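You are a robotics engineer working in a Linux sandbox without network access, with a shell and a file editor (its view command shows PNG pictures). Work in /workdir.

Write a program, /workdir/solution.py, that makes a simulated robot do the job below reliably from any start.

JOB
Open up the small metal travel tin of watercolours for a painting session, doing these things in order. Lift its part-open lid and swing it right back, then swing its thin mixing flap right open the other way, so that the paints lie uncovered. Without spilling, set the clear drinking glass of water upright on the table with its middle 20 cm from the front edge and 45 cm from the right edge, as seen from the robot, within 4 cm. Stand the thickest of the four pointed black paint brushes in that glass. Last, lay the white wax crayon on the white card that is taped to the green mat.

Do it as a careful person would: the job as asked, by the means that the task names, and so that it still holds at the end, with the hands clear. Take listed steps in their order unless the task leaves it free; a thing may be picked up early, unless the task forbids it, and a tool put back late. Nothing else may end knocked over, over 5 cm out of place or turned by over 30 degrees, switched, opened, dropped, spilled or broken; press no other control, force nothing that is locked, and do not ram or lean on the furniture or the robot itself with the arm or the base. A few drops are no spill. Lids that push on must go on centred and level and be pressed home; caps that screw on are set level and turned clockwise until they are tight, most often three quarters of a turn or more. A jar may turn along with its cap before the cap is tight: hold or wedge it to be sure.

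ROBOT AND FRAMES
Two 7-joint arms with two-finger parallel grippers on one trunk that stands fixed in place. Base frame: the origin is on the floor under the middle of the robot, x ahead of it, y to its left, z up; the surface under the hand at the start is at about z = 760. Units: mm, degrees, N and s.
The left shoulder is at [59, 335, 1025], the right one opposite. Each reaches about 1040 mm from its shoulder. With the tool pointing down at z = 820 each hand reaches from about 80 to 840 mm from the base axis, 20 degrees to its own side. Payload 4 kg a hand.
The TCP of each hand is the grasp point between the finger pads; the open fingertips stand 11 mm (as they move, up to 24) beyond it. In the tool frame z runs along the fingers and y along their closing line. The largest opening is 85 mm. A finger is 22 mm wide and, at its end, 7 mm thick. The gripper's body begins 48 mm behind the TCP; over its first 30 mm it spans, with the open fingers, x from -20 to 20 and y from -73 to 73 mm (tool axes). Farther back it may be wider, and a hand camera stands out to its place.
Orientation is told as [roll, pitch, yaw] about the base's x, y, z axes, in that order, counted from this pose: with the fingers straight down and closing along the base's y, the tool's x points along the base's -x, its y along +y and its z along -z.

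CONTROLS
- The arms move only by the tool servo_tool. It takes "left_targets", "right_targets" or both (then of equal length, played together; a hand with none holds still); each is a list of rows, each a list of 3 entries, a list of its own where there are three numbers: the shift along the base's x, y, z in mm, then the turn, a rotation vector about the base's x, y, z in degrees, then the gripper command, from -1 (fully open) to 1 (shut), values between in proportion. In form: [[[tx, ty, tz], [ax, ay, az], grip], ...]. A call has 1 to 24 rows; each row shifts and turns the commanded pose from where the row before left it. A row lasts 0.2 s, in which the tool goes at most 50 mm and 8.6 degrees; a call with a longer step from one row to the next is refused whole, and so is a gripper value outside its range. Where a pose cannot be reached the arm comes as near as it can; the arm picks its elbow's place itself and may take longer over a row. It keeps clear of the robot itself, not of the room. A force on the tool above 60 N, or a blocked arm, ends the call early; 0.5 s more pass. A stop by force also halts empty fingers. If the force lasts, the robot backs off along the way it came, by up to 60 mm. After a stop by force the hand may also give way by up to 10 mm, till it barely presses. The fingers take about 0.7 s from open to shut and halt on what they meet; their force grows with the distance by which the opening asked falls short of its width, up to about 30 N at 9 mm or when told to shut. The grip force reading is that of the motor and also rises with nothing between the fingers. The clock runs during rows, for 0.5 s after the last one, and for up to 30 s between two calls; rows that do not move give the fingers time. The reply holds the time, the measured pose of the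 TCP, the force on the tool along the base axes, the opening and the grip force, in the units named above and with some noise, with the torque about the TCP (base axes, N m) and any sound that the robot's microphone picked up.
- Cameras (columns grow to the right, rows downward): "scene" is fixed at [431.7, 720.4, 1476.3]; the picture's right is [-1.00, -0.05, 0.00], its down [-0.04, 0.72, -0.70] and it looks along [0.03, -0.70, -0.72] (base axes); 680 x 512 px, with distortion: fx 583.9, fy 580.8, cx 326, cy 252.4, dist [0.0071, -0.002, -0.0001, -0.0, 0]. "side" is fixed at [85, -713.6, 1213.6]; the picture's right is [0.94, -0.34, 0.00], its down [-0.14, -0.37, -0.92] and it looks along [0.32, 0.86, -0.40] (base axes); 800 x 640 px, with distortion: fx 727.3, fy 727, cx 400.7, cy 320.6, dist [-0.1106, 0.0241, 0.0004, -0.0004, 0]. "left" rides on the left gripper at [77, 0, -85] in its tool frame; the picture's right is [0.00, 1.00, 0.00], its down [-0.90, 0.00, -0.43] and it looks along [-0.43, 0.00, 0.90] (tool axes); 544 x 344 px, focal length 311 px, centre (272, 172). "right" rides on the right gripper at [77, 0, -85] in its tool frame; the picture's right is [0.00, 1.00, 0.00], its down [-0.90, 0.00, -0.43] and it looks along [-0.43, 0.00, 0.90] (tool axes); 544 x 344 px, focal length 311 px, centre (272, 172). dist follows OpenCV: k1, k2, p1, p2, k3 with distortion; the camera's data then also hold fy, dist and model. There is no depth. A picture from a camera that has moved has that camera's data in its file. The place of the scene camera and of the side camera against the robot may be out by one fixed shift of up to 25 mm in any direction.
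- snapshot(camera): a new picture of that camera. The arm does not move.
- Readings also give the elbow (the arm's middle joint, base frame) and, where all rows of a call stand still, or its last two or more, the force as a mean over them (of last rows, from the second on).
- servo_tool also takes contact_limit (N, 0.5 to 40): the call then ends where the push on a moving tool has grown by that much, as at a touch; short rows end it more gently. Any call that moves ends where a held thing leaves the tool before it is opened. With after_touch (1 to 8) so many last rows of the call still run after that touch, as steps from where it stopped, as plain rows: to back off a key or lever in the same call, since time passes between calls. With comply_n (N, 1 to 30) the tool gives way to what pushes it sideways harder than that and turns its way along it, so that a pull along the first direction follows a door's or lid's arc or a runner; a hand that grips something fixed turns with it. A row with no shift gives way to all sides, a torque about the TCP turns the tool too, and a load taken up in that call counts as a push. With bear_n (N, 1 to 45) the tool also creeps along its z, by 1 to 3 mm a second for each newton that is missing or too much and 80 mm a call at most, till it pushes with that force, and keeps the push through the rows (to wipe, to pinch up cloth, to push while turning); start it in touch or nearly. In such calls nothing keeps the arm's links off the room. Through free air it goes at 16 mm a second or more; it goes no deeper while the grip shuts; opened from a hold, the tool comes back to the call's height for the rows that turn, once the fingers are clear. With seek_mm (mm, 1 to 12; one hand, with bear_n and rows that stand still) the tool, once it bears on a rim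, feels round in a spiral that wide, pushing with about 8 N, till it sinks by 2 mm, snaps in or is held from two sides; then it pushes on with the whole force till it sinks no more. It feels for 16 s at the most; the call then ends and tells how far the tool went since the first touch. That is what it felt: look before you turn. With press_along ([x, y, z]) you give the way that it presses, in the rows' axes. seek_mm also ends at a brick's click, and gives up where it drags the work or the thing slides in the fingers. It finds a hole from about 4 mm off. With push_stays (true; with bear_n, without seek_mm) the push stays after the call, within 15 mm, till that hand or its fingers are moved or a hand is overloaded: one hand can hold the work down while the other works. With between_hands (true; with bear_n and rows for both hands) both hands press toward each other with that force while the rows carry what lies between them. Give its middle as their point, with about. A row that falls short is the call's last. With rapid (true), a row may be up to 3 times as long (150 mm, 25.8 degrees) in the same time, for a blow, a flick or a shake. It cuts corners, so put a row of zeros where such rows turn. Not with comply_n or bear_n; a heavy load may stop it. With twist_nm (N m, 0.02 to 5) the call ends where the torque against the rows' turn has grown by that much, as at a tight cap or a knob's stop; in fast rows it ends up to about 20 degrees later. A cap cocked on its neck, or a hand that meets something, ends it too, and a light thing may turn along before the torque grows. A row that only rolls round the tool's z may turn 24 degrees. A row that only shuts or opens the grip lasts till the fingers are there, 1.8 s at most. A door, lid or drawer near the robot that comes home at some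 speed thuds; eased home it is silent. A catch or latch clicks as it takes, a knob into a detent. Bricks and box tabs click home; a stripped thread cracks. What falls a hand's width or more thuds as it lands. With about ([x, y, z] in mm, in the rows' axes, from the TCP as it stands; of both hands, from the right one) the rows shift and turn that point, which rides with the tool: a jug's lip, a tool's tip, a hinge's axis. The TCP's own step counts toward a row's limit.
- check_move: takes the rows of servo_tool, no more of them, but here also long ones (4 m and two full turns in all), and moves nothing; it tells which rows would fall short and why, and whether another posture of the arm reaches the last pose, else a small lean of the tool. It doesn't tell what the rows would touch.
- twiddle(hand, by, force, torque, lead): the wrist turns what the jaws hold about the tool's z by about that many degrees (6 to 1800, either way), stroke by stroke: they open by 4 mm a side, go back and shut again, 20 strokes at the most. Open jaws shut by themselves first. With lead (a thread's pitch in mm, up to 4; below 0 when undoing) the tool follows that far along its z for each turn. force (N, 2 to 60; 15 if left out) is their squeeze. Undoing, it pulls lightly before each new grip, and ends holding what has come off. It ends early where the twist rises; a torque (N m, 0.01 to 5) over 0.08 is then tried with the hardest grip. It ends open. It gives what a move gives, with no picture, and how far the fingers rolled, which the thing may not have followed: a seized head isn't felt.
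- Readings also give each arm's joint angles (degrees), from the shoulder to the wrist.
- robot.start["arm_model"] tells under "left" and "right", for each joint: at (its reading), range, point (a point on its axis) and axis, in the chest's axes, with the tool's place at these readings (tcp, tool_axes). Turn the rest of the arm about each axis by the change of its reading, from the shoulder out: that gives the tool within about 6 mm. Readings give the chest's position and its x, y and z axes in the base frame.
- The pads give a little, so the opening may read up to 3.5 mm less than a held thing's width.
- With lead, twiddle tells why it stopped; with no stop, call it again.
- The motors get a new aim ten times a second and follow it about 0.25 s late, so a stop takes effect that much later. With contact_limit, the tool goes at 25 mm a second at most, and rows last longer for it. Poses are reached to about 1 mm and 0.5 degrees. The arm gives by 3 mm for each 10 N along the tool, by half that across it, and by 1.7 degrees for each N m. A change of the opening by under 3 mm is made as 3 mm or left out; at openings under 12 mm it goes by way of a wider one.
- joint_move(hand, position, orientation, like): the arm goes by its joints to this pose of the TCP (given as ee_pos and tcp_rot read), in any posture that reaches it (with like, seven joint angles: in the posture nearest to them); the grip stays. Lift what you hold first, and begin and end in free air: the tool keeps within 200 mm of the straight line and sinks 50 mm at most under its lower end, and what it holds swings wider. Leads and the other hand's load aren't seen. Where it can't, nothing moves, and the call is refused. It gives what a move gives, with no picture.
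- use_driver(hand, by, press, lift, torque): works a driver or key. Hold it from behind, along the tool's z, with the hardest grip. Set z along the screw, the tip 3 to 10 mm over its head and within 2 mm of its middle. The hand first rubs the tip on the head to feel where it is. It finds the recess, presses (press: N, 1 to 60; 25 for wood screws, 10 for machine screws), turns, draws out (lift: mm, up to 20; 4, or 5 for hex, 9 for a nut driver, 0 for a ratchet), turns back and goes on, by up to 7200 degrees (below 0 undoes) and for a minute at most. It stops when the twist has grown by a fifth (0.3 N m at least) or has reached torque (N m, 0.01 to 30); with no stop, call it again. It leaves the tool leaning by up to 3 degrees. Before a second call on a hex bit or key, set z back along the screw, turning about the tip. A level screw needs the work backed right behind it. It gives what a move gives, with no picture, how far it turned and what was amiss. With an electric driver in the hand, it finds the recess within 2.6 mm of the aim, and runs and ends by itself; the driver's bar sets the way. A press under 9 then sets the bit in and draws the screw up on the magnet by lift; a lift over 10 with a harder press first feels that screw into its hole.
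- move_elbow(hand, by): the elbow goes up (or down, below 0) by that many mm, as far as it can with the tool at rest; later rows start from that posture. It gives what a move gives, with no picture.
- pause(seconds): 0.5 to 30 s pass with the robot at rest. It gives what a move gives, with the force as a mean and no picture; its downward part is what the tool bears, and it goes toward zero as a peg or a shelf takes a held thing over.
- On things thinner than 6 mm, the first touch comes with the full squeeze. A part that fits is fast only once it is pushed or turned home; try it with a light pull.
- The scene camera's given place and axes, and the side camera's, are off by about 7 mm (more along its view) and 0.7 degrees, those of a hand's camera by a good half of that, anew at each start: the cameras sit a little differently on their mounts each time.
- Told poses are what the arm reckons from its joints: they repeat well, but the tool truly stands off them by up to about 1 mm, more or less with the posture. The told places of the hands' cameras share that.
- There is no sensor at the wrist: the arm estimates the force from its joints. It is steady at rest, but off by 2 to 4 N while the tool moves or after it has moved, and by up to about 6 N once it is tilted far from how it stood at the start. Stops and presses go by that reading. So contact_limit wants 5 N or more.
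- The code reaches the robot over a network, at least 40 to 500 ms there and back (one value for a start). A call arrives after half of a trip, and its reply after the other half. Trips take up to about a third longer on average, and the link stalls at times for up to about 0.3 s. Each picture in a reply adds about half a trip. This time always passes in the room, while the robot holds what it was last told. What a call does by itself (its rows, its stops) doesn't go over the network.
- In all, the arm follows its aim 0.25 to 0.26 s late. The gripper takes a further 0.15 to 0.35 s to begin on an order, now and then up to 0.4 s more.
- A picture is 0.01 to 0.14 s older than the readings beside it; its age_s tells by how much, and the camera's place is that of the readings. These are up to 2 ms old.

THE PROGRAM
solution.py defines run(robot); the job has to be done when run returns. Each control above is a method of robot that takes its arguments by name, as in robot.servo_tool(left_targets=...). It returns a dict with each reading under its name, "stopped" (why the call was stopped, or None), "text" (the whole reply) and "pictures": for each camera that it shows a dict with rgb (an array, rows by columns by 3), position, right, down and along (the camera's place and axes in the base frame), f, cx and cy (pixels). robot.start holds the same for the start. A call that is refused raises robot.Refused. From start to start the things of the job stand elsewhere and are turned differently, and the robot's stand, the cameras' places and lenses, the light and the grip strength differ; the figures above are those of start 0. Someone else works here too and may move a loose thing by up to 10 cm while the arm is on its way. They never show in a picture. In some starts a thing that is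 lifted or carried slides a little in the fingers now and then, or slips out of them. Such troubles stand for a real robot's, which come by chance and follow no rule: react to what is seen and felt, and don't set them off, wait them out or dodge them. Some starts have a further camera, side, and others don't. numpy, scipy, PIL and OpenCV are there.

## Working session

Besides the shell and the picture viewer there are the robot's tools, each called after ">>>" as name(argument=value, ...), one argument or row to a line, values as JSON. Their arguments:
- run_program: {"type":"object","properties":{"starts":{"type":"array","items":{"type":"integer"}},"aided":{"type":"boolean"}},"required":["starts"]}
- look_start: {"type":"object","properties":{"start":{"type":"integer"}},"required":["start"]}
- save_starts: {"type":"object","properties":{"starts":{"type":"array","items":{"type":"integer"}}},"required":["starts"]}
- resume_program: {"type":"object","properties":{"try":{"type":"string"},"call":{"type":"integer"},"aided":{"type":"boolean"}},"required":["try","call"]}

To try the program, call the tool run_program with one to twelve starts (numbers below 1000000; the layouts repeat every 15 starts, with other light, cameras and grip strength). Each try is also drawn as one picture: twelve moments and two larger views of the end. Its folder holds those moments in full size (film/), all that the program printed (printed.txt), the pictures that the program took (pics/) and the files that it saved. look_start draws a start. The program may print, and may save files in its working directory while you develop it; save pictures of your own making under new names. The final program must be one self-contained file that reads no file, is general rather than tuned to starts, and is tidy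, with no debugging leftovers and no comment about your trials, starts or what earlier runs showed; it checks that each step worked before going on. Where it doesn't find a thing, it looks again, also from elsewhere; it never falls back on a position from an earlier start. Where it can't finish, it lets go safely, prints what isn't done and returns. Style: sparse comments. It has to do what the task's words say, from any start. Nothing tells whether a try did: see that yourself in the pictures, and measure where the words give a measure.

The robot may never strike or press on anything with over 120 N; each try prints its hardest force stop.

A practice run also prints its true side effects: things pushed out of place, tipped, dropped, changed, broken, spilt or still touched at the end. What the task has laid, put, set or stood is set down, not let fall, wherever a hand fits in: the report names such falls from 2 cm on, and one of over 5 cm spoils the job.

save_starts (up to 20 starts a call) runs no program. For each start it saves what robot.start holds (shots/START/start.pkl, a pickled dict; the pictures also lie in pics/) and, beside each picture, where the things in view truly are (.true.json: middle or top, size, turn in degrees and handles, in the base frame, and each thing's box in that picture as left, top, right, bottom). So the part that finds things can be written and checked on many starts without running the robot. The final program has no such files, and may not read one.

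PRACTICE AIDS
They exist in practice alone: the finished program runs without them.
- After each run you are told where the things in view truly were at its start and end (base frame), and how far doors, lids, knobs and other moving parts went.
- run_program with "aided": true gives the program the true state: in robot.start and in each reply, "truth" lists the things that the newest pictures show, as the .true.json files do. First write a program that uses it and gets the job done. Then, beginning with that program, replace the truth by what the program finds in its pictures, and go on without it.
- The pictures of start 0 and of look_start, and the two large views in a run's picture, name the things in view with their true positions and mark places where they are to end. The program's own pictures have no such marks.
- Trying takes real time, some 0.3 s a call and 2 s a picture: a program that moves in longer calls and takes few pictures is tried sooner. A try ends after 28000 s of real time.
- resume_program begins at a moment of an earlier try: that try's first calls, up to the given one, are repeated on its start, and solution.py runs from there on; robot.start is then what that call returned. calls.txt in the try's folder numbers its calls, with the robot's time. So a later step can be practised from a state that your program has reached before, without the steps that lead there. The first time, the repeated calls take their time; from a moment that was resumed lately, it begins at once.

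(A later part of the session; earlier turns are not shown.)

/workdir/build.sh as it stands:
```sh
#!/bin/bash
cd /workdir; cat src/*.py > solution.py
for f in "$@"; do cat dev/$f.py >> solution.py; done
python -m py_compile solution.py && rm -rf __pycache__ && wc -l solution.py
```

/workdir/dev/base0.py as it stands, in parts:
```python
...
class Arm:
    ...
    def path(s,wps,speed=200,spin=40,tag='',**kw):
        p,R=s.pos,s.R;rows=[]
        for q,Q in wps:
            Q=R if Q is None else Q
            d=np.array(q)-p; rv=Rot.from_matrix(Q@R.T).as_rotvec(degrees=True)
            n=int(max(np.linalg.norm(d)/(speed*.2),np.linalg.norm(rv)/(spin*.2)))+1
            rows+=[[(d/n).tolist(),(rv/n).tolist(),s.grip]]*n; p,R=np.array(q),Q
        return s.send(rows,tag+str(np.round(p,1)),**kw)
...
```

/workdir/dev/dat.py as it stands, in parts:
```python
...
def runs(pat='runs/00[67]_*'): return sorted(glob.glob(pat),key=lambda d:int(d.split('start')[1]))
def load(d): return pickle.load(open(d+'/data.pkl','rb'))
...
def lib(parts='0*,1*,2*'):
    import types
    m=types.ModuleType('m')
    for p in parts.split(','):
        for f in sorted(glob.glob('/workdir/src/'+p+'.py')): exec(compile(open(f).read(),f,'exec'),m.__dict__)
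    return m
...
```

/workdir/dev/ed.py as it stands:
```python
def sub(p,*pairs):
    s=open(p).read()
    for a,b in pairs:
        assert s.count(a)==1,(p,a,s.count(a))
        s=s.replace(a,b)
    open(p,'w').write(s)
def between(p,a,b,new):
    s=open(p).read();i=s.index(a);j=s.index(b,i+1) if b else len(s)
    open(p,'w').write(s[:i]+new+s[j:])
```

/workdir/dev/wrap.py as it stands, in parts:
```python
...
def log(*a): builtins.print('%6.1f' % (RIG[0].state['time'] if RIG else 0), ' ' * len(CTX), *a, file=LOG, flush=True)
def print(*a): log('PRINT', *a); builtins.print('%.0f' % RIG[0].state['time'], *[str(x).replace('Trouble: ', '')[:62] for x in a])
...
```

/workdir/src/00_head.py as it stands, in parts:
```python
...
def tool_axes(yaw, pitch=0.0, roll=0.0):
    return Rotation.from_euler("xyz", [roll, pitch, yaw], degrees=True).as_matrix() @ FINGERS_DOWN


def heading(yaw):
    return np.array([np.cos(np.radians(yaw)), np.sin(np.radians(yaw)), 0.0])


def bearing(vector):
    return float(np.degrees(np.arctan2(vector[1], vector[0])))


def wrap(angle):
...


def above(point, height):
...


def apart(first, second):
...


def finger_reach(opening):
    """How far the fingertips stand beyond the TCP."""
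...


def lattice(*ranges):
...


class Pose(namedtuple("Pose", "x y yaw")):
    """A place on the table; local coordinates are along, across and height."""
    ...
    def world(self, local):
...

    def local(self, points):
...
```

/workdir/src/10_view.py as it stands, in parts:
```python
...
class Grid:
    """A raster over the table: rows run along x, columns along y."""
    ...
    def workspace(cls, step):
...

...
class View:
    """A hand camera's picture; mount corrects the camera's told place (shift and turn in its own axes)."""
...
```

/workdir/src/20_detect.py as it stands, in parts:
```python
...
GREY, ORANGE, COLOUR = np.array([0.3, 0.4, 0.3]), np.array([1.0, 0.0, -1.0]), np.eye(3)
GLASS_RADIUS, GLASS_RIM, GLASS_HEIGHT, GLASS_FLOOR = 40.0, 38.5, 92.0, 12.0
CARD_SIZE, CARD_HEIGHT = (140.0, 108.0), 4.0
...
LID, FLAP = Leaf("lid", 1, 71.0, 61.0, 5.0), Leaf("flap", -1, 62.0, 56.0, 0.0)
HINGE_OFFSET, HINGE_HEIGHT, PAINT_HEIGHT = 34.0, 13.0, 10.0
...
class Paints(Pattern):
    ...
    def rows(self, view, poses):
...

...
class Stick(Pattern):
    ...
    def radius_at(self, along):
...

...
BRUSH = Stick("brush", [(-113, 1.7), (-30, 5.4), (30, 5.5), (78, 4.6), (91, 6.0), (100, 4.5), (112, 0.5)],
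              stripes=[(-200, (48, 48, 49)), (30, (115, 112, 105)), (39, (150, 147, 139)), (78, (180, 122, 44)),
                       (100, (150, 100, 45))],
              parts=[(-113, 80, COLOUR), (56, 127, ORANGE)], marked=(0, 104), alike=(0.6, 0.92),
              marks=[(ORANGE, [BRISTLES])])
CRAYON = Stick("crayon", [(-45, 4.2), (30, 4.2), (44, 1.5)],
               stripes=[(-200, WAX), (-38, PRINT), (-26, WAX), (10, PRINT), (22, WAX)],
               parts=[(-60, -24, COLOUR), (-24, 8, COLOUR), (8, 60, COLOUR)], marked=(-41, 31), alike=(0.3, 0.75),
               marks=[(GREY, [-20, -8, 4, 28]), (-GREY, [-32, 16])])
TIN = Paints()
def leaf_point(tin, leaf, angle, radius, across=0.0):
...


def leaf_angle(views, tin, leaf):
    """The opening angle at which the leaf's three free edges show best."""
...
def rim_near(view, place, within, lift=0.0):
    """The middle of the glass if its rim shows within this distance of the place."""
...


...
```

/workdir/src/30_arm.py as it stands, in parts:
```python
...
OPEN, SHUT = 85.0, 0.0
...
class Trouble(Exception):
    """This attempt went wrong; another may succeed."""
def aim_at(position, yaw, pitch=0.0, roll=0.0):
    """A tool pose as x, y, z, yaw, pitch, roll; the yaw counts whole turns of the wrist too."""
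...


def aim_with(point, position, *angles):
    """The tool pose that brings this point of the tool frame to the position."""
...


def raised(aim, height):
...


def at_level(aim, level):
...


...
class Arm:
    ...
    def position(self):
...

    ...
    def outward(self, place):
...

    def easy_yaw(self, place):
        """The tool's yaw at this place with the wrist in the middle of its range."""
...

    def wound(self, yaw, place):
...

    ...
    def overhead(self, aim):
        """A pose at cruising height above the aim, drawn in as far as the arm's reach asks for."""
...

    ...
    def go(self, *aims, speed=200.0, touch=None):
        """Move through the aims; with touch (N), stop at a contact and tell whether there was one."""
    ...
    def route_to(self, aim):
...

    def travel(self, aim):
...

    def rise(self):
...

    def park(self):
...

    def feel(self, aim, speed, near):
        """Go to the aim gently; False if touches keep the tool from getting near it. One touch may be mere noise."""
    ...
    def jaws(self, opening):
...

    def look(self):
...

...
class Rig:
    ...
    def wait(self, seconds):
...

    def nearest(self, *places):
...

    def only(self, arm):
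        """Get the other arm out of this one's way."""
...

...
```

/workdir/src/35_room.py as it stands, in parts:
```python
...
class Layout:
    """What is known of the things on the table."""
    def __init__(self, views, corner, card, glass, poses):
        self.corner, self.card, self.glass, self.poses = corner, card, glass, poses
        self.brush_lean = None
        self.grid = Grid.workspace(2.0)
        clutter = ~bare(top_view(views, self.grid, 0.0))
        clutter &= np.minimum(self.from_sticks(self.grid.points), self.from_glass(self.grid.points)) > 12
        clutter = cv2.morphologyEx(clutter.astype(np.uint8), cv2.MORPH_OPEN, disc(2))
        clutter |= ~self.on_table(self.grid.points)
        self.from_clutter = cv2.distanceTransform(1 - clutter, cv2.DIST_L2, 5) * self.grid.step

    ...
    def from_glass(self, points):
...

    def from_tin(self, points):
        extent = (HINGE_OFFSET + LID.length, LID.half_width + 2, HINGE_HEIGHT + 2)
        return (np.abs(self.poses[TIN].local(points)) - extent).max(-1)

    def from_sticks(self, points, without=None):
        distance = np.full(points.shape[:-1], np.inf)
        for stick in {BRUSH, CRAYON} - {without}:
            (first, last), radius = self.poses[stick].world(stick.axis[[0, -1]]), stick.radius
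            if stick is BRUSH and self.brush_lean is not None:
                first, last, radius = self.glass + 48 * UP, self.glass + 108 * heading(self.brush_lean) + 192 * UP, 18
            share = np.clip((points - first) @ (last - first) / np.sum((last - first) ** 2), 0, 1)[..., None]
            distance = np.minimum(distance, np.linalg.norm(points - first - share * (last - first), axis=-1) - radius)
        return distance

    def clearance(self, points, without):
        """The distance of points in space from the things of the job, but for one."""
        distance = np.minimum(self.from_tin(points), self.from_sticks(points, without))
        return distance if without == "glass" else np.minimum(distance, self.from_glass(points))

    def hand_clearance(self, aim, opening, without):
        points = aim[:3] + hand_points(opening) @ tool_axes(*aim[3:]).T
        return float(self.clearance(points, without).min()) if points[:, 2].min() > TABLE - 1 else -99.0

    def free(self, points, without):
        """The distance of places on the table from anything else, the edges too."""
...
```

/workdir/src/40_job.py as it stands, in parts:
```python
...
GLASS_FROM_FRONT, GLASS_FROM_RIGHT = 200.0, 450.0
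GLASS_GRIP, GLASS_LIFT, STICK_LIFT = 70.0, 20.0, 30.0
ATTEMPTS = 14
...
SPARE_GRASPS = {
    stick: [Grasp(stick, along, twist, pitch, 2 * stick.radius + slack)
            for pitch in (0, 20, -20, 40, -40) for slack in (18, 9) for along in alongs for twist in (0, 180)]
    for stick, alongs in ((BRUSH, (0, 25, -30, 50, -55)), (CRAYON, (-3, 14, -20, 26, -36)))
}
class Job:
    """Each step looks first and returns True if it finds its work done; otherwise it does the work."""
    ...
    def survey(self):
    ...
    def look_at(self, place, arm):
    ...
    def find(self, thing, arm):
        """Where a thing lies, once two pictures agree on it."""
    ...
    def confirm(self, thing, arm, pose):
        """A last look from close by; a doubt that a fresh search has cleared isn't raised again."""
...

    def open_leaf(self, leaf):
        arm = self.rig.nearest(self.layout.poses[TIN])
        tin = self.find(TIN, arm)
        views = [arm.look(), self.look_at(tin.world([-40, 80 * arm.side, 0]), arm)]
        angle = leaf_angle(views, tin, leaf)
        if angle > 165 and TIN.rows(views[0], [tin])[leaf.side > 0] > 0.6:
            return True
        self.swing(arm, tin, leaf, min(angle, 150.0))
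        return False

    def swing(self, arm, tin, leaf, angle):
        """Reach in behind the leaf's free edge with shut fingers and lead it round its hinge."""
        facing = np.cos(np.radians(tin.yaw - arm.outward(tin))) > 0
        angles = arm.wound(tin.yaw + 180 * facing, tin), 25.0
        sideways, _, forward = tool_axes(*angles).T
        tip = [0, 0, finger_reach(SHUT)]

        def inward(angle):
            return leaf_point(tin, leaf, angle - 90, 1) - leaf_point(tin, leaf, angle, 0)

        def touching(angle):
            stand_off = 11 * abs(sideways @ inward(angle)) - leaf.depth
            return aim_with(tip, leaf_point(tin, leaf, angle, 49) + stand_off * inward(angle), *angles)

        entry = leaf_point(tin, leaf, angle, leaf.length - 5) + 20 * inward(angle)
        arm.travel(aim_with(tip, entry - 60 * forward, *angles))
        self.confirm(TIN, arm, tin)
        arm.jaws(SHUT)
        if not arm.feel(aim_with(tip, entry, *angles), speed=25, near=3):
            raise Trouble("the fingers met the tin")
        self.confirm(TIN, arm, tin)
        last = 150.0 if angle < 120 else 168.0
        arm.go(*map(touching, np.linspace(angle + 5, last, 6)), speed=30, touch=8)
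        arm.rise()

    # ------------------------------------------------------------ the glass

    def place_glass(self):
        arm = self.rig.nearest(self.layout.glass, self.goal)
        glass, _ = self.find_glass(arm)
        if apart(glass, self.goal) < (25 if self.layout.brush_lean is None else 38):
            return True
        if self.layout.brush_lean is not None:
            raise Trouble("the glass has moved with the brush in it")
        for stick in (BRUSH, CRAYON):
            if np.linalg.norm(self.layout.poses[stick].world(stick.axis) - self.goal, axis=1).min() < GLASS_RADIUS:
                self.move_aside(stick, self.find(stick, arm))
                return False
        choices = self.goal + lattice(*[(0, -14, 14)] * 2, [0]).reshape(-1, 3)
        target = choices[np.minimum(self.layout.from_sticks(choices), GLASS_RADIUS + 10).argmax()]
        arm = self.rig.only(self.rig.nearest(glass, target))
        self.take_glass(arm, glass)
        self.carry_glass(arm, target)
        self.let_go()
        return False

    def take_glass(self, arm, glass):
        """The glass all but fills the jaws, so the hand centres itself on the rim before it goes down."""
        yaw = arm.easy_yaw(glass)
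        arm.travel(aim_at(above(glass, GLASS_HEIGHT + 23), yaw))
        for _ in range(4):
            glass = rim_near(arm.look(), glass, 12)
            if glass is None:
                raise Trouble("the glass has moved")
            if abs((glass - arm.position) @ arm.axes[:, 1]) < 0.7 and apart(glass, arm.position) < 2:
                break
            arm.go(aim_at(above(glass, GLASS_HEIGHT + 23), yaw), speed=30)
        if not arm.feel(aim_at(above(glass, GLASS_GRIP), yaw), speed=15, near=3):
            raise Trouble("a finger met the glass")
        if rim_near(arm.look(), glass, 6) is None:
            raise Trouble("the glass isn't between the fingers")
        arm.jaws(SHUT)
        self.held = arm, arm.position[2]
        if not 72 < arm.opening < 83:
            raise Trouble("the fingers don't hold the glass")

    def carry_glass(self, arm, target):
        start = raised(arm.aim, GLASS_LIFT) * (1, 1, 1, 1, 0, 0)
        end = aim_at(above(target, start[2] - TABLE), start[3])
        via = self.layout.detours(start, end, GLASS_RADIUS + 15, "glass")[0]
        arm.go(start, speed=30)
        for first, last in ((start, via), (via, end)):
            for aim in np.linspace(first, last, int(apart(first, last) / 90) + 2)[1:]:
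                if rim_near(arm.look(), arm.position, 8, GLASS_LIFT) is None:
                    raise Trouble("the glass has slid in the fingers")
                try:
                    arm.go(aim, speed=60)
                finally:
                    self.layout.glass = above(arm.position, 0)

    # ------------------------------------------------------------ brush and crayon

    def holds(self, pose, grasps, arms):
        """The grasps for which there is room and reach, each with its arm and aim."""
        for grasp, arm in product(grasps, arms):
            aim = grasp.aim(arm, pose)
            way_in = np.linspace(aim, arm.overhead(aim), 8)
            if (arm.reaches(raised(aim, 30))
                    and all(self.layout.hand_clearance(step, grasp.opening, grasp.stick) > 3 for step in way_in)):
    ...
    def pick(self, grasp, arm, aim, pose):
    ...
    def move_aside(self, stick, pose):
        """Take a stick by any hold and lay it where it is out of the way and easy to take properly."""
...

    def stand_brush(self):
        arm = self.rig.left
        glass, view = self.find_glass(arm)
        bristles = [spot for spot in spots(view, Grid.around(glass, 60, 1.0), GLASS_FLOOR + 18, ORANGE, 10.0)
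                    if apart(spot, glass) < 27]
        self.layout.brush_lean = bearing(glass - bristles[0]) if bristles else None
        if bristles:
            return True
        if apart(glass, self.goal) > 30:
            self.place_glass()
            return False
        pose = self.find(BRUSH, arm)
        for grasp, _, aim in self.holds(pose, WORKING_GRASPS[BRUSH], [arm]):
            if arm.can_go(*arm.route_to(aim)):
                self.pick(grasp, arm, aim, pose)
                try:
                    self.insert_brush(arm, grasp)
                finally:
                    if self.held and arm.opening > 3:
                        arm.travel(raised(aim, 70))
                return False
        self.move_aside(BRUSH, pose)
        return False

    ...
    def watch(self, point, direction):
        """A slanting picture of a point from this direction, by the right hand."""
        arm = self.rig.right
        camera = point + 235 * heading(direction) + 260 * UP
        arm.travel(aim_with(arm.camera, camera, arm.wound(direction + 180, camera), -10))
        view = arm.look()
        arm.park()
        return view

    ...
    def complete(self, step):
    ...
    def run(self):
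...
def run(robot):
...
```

```bash
cd /workdir && python - <<'E'
import sys;sys.path.insert(0,'dev')
from ed import *
J='src/40_job.py'
sub(J,('70.0, 20.0, 30.0','70.0, 16.0, 30.0'),
('self.take_glass(arm, glass)','self.take_glass(arm, glass, bearing(target - glass))'),
('''    def take_glass(self, arm, glass):
        """The glass all but fills the jaws, so the hand centres itself on the rim before it goes down."""
        yaw = arm.easy_yaw(glass)
''','''    def take_glass(self, arm, glass, course):
        """Centre the hand on the rim and grip along the course, so that a glass that slides down can't be tipped."""
        yaw = arm.easy_yaw(glass) + wrap(2 * (course + 90 - arm.easy_yaw(glass))) / 2
'''))
between(J,'        for first, last in ((start, via), (via, end)):','    # ------------------------------------------------------------ brush and crayon','''        way = [via, end]
        for _ in range(12 + int(apart(start, end) / 15)):
            if rim_near(arm.look(), arm.position, 8, GLASS_LIFT) is None:
                raise Trouble("the glass has slid in the fingers")
            step = (way[0] - arm.aim) * 45 / max(apart(way[0], arm.position), 45)
            try:
                arm.go(at_level(arm.aim + step, start[2]), speed=25, touch=5)
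            finally:
                self.layout.glass = above(arm.position, 0)
            way = way[apart(way[0], arm.position) < 3:]
            if not way:
                return
        raise Trouble("something is in the way of the glass")

''')
E
cat > dev/t_plan.py <<'E'
"""offline: can the planner cope with displaced sticks?"""
from dat import *
import sys,time,collections,json
m=lib('0*,1*,2*,3*,4*');rng=np.random.default_rng(int(sys.argv[2]) if len(sys.argv)>2 else 0)
class R: 
    class Refused(Exception): pass
def job_for(r):
    n=int(r.split('start')[1]);rob=R();rob.start=pickle.load(open('shots/%d/start.pkl'%(n%15),'rb'))
    j=m.Job(rob);D=load(r);j.rig.sweep=lambda higher=0:[m.View(d['pic'],*d['args']) for d in D[:8]]
    j.survey()
    for a in j.rig.arms: a.can_go=lambda *x:True
    return j
class Done(Exception): pass
def trial(j,stick):
    L=j.layout;log=[]
    j.find=lambda t,a:L.poses[t];j.find_card=lambda a:L.card;j.find_glass=lambda a:(L.glass,None)
    m.spots=lambda *a,**k:[]
    j.pick=lambda g,arm,aim,pose:log.append((arm.name,)+tuple(g[1:]))
    def lay(g,arm,aim,pose): L.poses[g.stick]=pose
    def ins(*a): raise Done
    j.lay=lay;j.insert_brush=ins
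    try:
        for k in range(5):
            if (j.stand_brush if stick is m.BRUSH else j.lay_crayon)(): raise Done
    except Done: return len(log),log
    except m.Trouble as t: return -1,str(t)
    return -2,log
if __name__=='__main__':
  C=collections.Counter();spots0=m.spots;T=0
  for r in runs(sys.argv[1]):
    m.spots=spots0;j=job_for(r);L=j.layout;P=dict(L.poses);L.glass=j.goal
    for stick in (m.BRUSH,m.CRAYON):
        for k in range(40):
            L.poses=dict(P);L.brush_lean=None if stick is m.BRUSH else j.rig.left.outward(L.glass)-73
            p=P[stick];q=m.Pose(*(p.centre+rng.uniform(30,105)*m.heading(rng.uniform(0,360)))[:2],p.yaw+rng.uniform(-25,25))
            pts=q.world(stick.axis)
            if L.corner.local(q.centre)[:2].min()<10 or L.clearance(pts,stick).min()<stick.radius+1: continue
            L.poses[stick]=q;c=L.clearance(pts,stick).min();t=time.process_time();n,log=trial(j,stick);T=max(T,time.process_time()-t);C[stick.name,n]+=1
            if n<0 or n>2 or (n==2 and log[0][3]): print(r[5:],stick.name,np.round(q),'rel glass',np.round(q.centre-L.glass)[:2],round(c),n,log)
  print(C,T)
E
time python dev/t_plan.py 'runs/013*'
```

```text
013_start47 crayon [428. -33. 220.] rel glass [-43.  63.] 36 2 [('left', -36, 180, 20, 26.4), ('left', -3, 0, 0, 30)]
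013_start47 crayon [439.   6. 191.] rel glass [-32. 102.] 66 2 [('left', 14, 0, 20, 26.4), ('left', -3, 0, 0, 30)]
013_start47 crayon [443. -16. 202.] rel glass [-28.  80.] 44 2 [('left', -36, 180, 20, 26.4), ('left', -3, 0, 0, 30)]
013_start47 crayon [477. -33. 200.] rel glass [ 6. 63.] 18 2 [('left', -20, 180, 20, 26.4), ('left', -3, 0, 0, 30)]
013_start47 crayon [437. -60. 236.] rel glass [-34.  36.] 9 2 [('left', -36, 180, 40, 26.4), ('left', -3, 0, 0, 30)]
013_start49 brush [ 466. -101.  264.] rel glass [-54.  -5.] 13 2 [('left', 50, 0, 20, 28.96666666666667), ('left', -28, 180, 0, 30)]
Counter({('crayon', 1): 428, ('brush', 1): 336, ('brush', 2): 50, ('crayon', 2): 22}) 0.17157690599999853
real	3m35.684s
user	3m40.624s
sys	0m4.079s
```

```bash
cd /workdir && python - <<'E'
import sys;sys.path.insert(0,'dev')
from ed import *
J='src/40_job.py'
between(J,'    def open_leaf(self','    # ------------------------------------------------------------ the glass','''    def open_leaf(self, leaf):
        arm = self.rig.nearest(self.layout.poses[TIN])
        tin = self.find(TIN, arm)
        views = [arm.look(), self.look_at(tin.world([-40, 80 * arm.side, 0]), arm)]
        angle = leaf_angle(views, tin, leaf)
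        if angle > 165 and TIN.rows(views[0], [tin])[leaf.side > 0] > 0.6:
            self.layout.raised.discard(leaf)
            return True
        self.layout.raised.add(leaf)
        if not self.make_room(lambda points: self.layout.from_tin(points) < 5, arm):
            ways = (self.leaf_way(arm, tin, leaf, min(angle, 150.0), across, pitch)
                    for pitch in (25, 10) for across in (0, 30, -30))
            self.swing(arm, tin, max(ways, key=lambda way: min(
                20, *(self.layout.hand_clearance(aim, SHUT, TIN) for aim in way))))
        return False

    @staticmethod
    def leaf_way(arm, tin, leaf, angle, across, pitch):
        """Aims that bring the shut fingers in behind the leaf's free edge and lead it round its hinge."""
        facing = np.cos(np.radians(tin.yaw - arm.outward(tin))) > 0
        angles = arm.wound(tin.yaw + 180 * facing, tin), pitch
        sideways, _, forward = tool_axes(*angles).T

        def inward(angle):
            return leaf_point(tin, leaf, angle - 90, 1) - leaf_point(tin, leaf, angle, 0)

        def touching(angle):
            stand_off = 11 * abs(sideways @ inward(angle)) - leaf.depth
            return leaf_point(tin, leaf, angle, 49, across) + stand_off * inward(angle)

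        entry = leaf_point(tin, leaf, angle, leaf.length - 5, across) + 20 * inward(angle)
        points = [entry - 60 * forward, entry, *map(touching, np.linspace(angle + 5, 150 if angle < 120 else 168, 6))]
        return [aim_with([0, 0, finger_reach(SHUT)], point, *angles) for point in points]

    def swing(self, arm, tin, way):
        arm.travel(way[0])
        self.confirm(TIN, arm, tin)
        arm.jaws(SHUT)
        if not arm.feel(way[1], speed=25, near=3):
            raise Trouble("the fingers met the tin")
        self.confirm(TIN, arm, tin)
        arm.go(*way[2:], speed=25, touch=8)
        arm.rise()

''')
sub(J,('''        for stick in (BRUSH, CRAYON):
            if np.linalg.norm(self.layout.poses[stick].world(stick.axis) - self.goal, axis=1).min() < GLASS_RADIUS:
                self.move_aside(stick, self.find(stick, arm))
                return False
''','''        if self.make_room(lambda points: np.linalg.norm(points - self.goal, axis=1) < GLASS_RADIUS + 15, arm):
            return False
'''),
('''    def stand_brush(self):''','''    def make_room(self, in_the_way, arm):
        """Move a stick aside if some of its points are in the way, and tell whether there was one."""
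        for stick in (BRUSH, CRAYON):
            if (in_the_way(self.layout.poses[stick].world(stick.axis)).any()
                    and in_the_way(self.find(stick, arm).world(stick.axis)).any()):
                self.move_aside(stick, self.layout.poses[stick])
                return True
        return False

    def stand_brush(self):'''),
('''        choices = self.goal + lattice(*[(0, -14, 14)] * 2, [0]).reshape(-1, 3)
        target = choices[np.minimum(self.layout.from_sticks(choices), GLASS_RADIUS + 10).argmax()]
        arm = self.rig.only(self.rig.nearest(glass, target))
        self.take_glass(arm, glass, bearing(target - glass))
        self.carry_glass(arm, target)
''','''        arm = self.rig.only(self.rig.nearest(glass, self.goal))
        self.take_glass(arm, glass, bearing(self.goal - glass))
        self.carry_glass(arm, self.goal)
'''),
('GLASS_RADIUS + 15, "glass")','GLASS_RADIUS + 15, GLASS)'))
R='src/35_room.py'
between(R,'    def from_tin(','    def from_sticks(','''    def from_tin(self, points):
        local = np.abs(self.poses[TIN].local(points))
        spread = (HINGE_OFFSET + LID.length, LID.half_width + 2, HINGE_HEIGHT + 2)
        upright = (HINGE_OFFSET + 10, LID.half_width + 2, HINGE_HEIGHT + LID.length * bool(self.raised))
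        return np.minimum((local - spread).max(-1), (local - upright).max(-1))

''')
between(R,'    def clearance(','    def hand_clearance(','''    def clearance(self, points, without):
        """The distance of points in space from the things of the job, but for one."""
        distances = [measure(points) for thing, measure in ((TIN, self.from_tin), (GLASS, self.from_glass))
                     if thing is not without]
        return np.min(distances + [self.from_sticks(points, without)], axis=0)

''')
sub(R,("        self.brush_lean = None\n","        self.raised, self.brush_lean = {LID, FLAP}, None\n"))
sub('src/20_detect.py',("GLASS_RADIUS, GLASS_RIM,",'GLASS = "glass"\nGLASS_RADIUS, GLASS_RIM,'))
E
grep -n "from_tin" src/*.py
```

```text
src/35_room.py:34:    def from_tin(self, points):
src/35_room.py:52:        distances = [measure(points) for thing, measure in ((TIN, self.from_tin), (GLASS, self.from_glass))
src/40_job.py:146:        if not self.make_room(lambda points: self.layout.from_tin(points) < 5, arm):
```

```bash
cd /workdir && python - <<'E'
import sys;sys.path.insert(0,'dev')
from ed import *
sub('src/40_job.py',("if not self.make_room(lambda points: self.layout.from_tin(points) < 5, arm):","if self.failures > 4 or not self.make_room(lambda points: self.layout.from_tin(points) < 5, arm):"))
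E
cat > dev/t_fake.py <<'E'
"""offline: whole logic on random layouts with a kinematic stand-in for the robot"""
from dat import *
import sys,time,collections,os,copy,traceback
m=lib('0*,1*,2*,3*,4*');rng=np.random.default_rng(int(sys.argv[1]))
class R:
    class Refused(Exception): pass
def base(r):
    n=int(r.split('start')[1]);rob=R();rob.start=pickle.load(open('shots/%d/start.pkl'%(n%15),'rb'))
    if not os.path.exists(r+'/layout.pkl'):
        j=m.Job(rob);D=load(r);j.rig.sweep=lambda higher=0:[m.View(d['pic'],*d['args']) for d in D[:8]];j.survey();L=j.layout
        pickle.dump((tuple(L.corner),tuple(L.card),tuple(L.poses[m.TIN]),L.from_clutter),open(r+'/layout.pkl','wb'))
    return rob,pickle.load(open(r+'/layout.pkl','rb'))
B=[base('runs/013_start%d'%n) for n in (45,46,50,55,51)]
def trial(rob,data,verbose=False):
    j=m.Job(rob);j.rig.state=dict(rob.start);L=j.layout=m.Layout.__new__(m.Layout);notes=[];acts=[]
    L.corner,L.card,tin=(m.Pose(*x) for x in data[:3]);L.from_clutter=data[3];L.grid=m.Grid.workspace(2.);L.raised={m.LID,m.FLAP};L.brush_lean=None
    j.goal=L.corner.world([200,450,0]);far=m.Pose(3000,0,0);L.poses={m.TIN:tin,m.BRUSH:far,m.CRAYON:far}
    while True:
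        L.glass=L.corner.world([rng.uniform(50,280),rng.uniform(60,540),0])
        if L.free(L.glass,m.GLASS)>45 and m.apart(L.glass,j.goal)>40: break
    for st,ys in ((m.BRUSH,(370,850)),(m.CRAYON,(520,1020))):
        while True:
            q=m.Pose(*L.corner.world([rng.uniform(20,280),rng.uniform(*ys),0])[:2],rng.uniform(-180,180));pts=q.world(st.axis)
            if L.corner.local(pts)[:,:2].min()>-40 and min(L.from_glass(pts).min(),L.from_sticks(pts,st).min())>15 and np.abs(tin.local(pts))[:,0].min()>50: break
        L.poses[st]=q
    init=[np.round(L.corner[:2]),np.round(L.glass[:2]),np.round(L.poses[m.BRUSH]),np.round(L.poses[m.CRAYON])]
    A={a:a.aim for a in j.rig.arms};ang={m.LID:70.,m.FLAP:85.};W={'t':None,'w':0}
    class FA(m.Arm):
        aim=property(lambda s:A[s].copy());position=property(lambda s:A[s][:3].copy());axes=property(lambda s:m.tool_axes(*A[s][3:]))
        opening=property(lambda s:max((1-s.grip)*42.5,W['w']))
        def look(s): return None
        def jaws(s,o): s.grip=1-2*o/85
        def steps(s,aims):
            for a,b in zip((s.aim,)+aims,aims): yield from np.linspace(a,b,3+int(np.linalg.norm(b-a)/25))[1:]
        def ok(s,a):
            w=np.linalg.norm(a[:3]-s.hand_length*m.tool_axes(*a[3:])[:,2]-s.shoulder);return 245<w<s.span-2 and abs(a[3]-s.easy_yaw(a))<178,round(w),round(a[3]-s.easy_yaw(a))
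        def can_go(s,*aims): return all(s.ok(a)[0] for a in s.steps(aims))
        def go(s,*aims,speed=0,touch=None):
            ctx='/'.join(f.name for f in traceback.extract_stack()[4:-1] if f.name not in ('travel','<lambda>','w'))
            for a in s.steps(aims):
                if not s.ok(a)[0]: notes.append(('reach',ctx,s.name,s.ok(a)[1:]));break
                c=L.hand_clearance(a,s.opening,W['t']) if a[2]<1000 or L.brush_lean else 99
                if c<0: notes.append(('hit',ctx,round(c)));break
            A[s]=aims[-1].copy();return False
    for a in j.rig.arms: a.__class__=FA
    def find(t,a): j.look_at(L.poses[t].centre,a);return L.poses[t]
    j.survey=lambda:True;j.find=find;j.find_card=lambda a:j.look_at(L.card.centre,a) or L.card;j.find_glass=lambda a:(L.glass,j.look_at(L.glass,a))
    j.confirm=lambda *a:None;j.brush_in_hand=lambda a,v,pad:(pad+(140,0,0),0.)
    m.spots=lambda *a,**k:[] if L.brush_lean is None else [L.glass-20*m.heading(L.brush_lean)]
    m.leaf_angle=lambda v,t,l:ang[l];m.TIN.rows=lambda *a:[1,1];m.rim_near=lambda v,p,*a:m.above(p,0)
    def hook(n,pre,post=lambda *a:0):
        f=getattr(j,n)
        def w(*a): pre(*a);f(*a);post(*a)
        setattr(j,n,w)
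    hook('swing',lambda *a:W.update(t=m.TIN,w=0),lambda *a:ang.update({m.LID if ang[m.LID]<170 else m.FLAP:180}))
    hook('take_glass',lambda *a:W.update(t=m.GLASS,w=79))
    hook('pick',lambda g,arm,*a:(W.update(t=g.stick,w=2*g.stick.radius_at(g.along)),acts.append((g.stick.name,arm.name)+tuple(g[1:4]))))
    out=[];m.print=lambda s:out.append(s);j.run()
    return init,list(dict.fromkeys(out)),list(dict.fromkeys(notes)),acts
C=collections.Counter();shown=collections.Counter()
for k in range(int(sys.argv[2])):
    init,out,notes,acts=trial(*B[k%len(B)])
    C[len(acts)]+=1
    for key in {n[:2] for n in notes}|set(out):
        C[key]+=1
        if key!='All done.' and C[key]<=2: print(*init,key,[n for n in notes if n[:2]==key][:1],acts[:5])
for k,v in C.items(): print(k,v)
E
time python dev/t_fake.py 0 300
```

```text
[ 320. -497.] [495.  12.] [ 349.  223. -117.] [564. 294. -72.] ('reach', 'stand_brush/insert_brush/watch') [('reach', 'stand_brush/insert_brush/watch', 'right', (735, -70))] [('brush', 'left', -28, 180, 0), ('crayon', 'left', -3, 0, 0)]
[ 320. -497.] [ 405. -221.] [ 547.  -16. -161.] [ 445.  122. -147.] ('reach', 'stand_brush/insert_brush/watch') [('reach', 'stand_brush/insert_brush/watch', 'right', (735, -70))] [('brush', 'left', 0, 0, 0), ('brush', 'left', -28, 180, 0), ('crayon', 'left', -3, 0, 0)]
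3 113
All done. 300
2 183
('reach', 'stand_brush/insert_brush/watch') 60
4 4
real	4m29.843s
user	4m31.555s
sys	0m2.024s
```

```bash
cd /workdir && python - <<'E'
import sys;sys.path.insert(0,'dev')
from ed import *
sub('src/40_job.py',("arm.travel(aim_with(arm.camera, camera, arm.wound(direction + 180, camera), -10))","arm.travel(arm.overhead(aim_with(arm.camera, camera, arm.wound(direction + 180, camera), -10)))"))
E
cat > dev/stress.py <<'E'


GL = [(381,-238),(571,-16),(481,-194),(447,-253),(552,-455),(531,-209),(374,-257),(387,-134),(525,-78),(392,-166),(456,-475),(429,-176),(359,-92),(338,-225),(511,-93)]
def setup(robot):
    j = Job(robot); j.complete(j.survey); L = j.layout
    n = int(np.argmin([apart(g, L.glass) for g in GL]))
    for item in SCEN[n]:
        log('SETUP', item)
        if item[0] == 'g':
            t = L.corner.world([*item[1:3], 0]); arm = j.rig.nearest(L.glass, t); goal, j.goal = j.goal, t
            j.complete(j.place_glass); j.goal = goal
        elif item[0] in 'bc':
            st = BRUSH if item[0] == 'b' else CRAYON; spot = Pose(*L.corner.world([*item[1:3], 0])[:2], item[3])
            def put():
                pose = j.find(st, j.rig.left)
                for g, arm, aim in j.holds(pose, SPARE_GRASPS[st], j.rig.arms):
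                    drop = g.aim(arm, spot, *item[4:])
                    if any(True for _ in j.holds(spot, [g], [arm])) and arm.can_go(*arm.route_to(aim), drop):
                        j.pick(g, arm, aim, pose); j.lay(g, arm, drop, spot); return True
                print('setup impossible', item); return True
            j.complete(put)
        else: DROPS.append(item[1:])
    for arm in j.rig.arms: arm.park()
    for arm in j.rig.arms: arm.travel(aim_at((500, arm.side * 200, 1050), 0))
    print('setup done', SCEN[n]); return j.rig.state
DROPS = []; _carry = Job.carry
def carry(s, stick, arm, way):
    if DROPS and DROPS[0][0] == stick.name[0] and getattr(s, 'real', 0):
        _, leg, share, shift = DROPS.pop(0); full = [arm.aim] + way
        stop = full[leg - 1] + share * (full[leg] - full[leg - 1]) + aim_at(shift, 0)
        arm.go(*way[:leg], stop, speed=100); arm.jaws(30); s.rig.wait(1); arm.jaws(0)
        s.layout.poses[stick] = Pose(*arm.position[:2], arm.aim[3]); raise Trouble('TEST DROP')
    _carry(s, stick, arm, way)
Job.carry = carry
def run(robot):
    try:
        state = setup(robot); j = Job(robot); j.rig.state = state; RIG[0] = j.rig; j.real = 1; j.run()
    except Exception: log(traceback.format_exc()); builtins.print(traceback.format_exc()[-600:])
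    finally: pickle.dump(DATA, open('data.pkl', 'wb'))
E
cat > dev/scen.py <<'E'
SCEN = {
 0: [('g', 265, 535), ('c', 135, 500, 50)],
 2: [('b', 235, 600, -10), ('c', 215, 440, 30)],
 6: [('c', 30, 885, 60), ('b', 190, 480, 100)],
 7: [('b', 135, 455, 92), ('c', 265, 450, 85)][::-1],
 10: [('c', 260, 1060, 20), ('g', 60, 70)],
 11: [('g', 235, 240), ('c', 170, 725, -90)],
}
SCEN[7] = [('g', 100, 260)] + SCEN[7]
E
./build.sh wrap stress scen
```

```text
1439 solution.py
```

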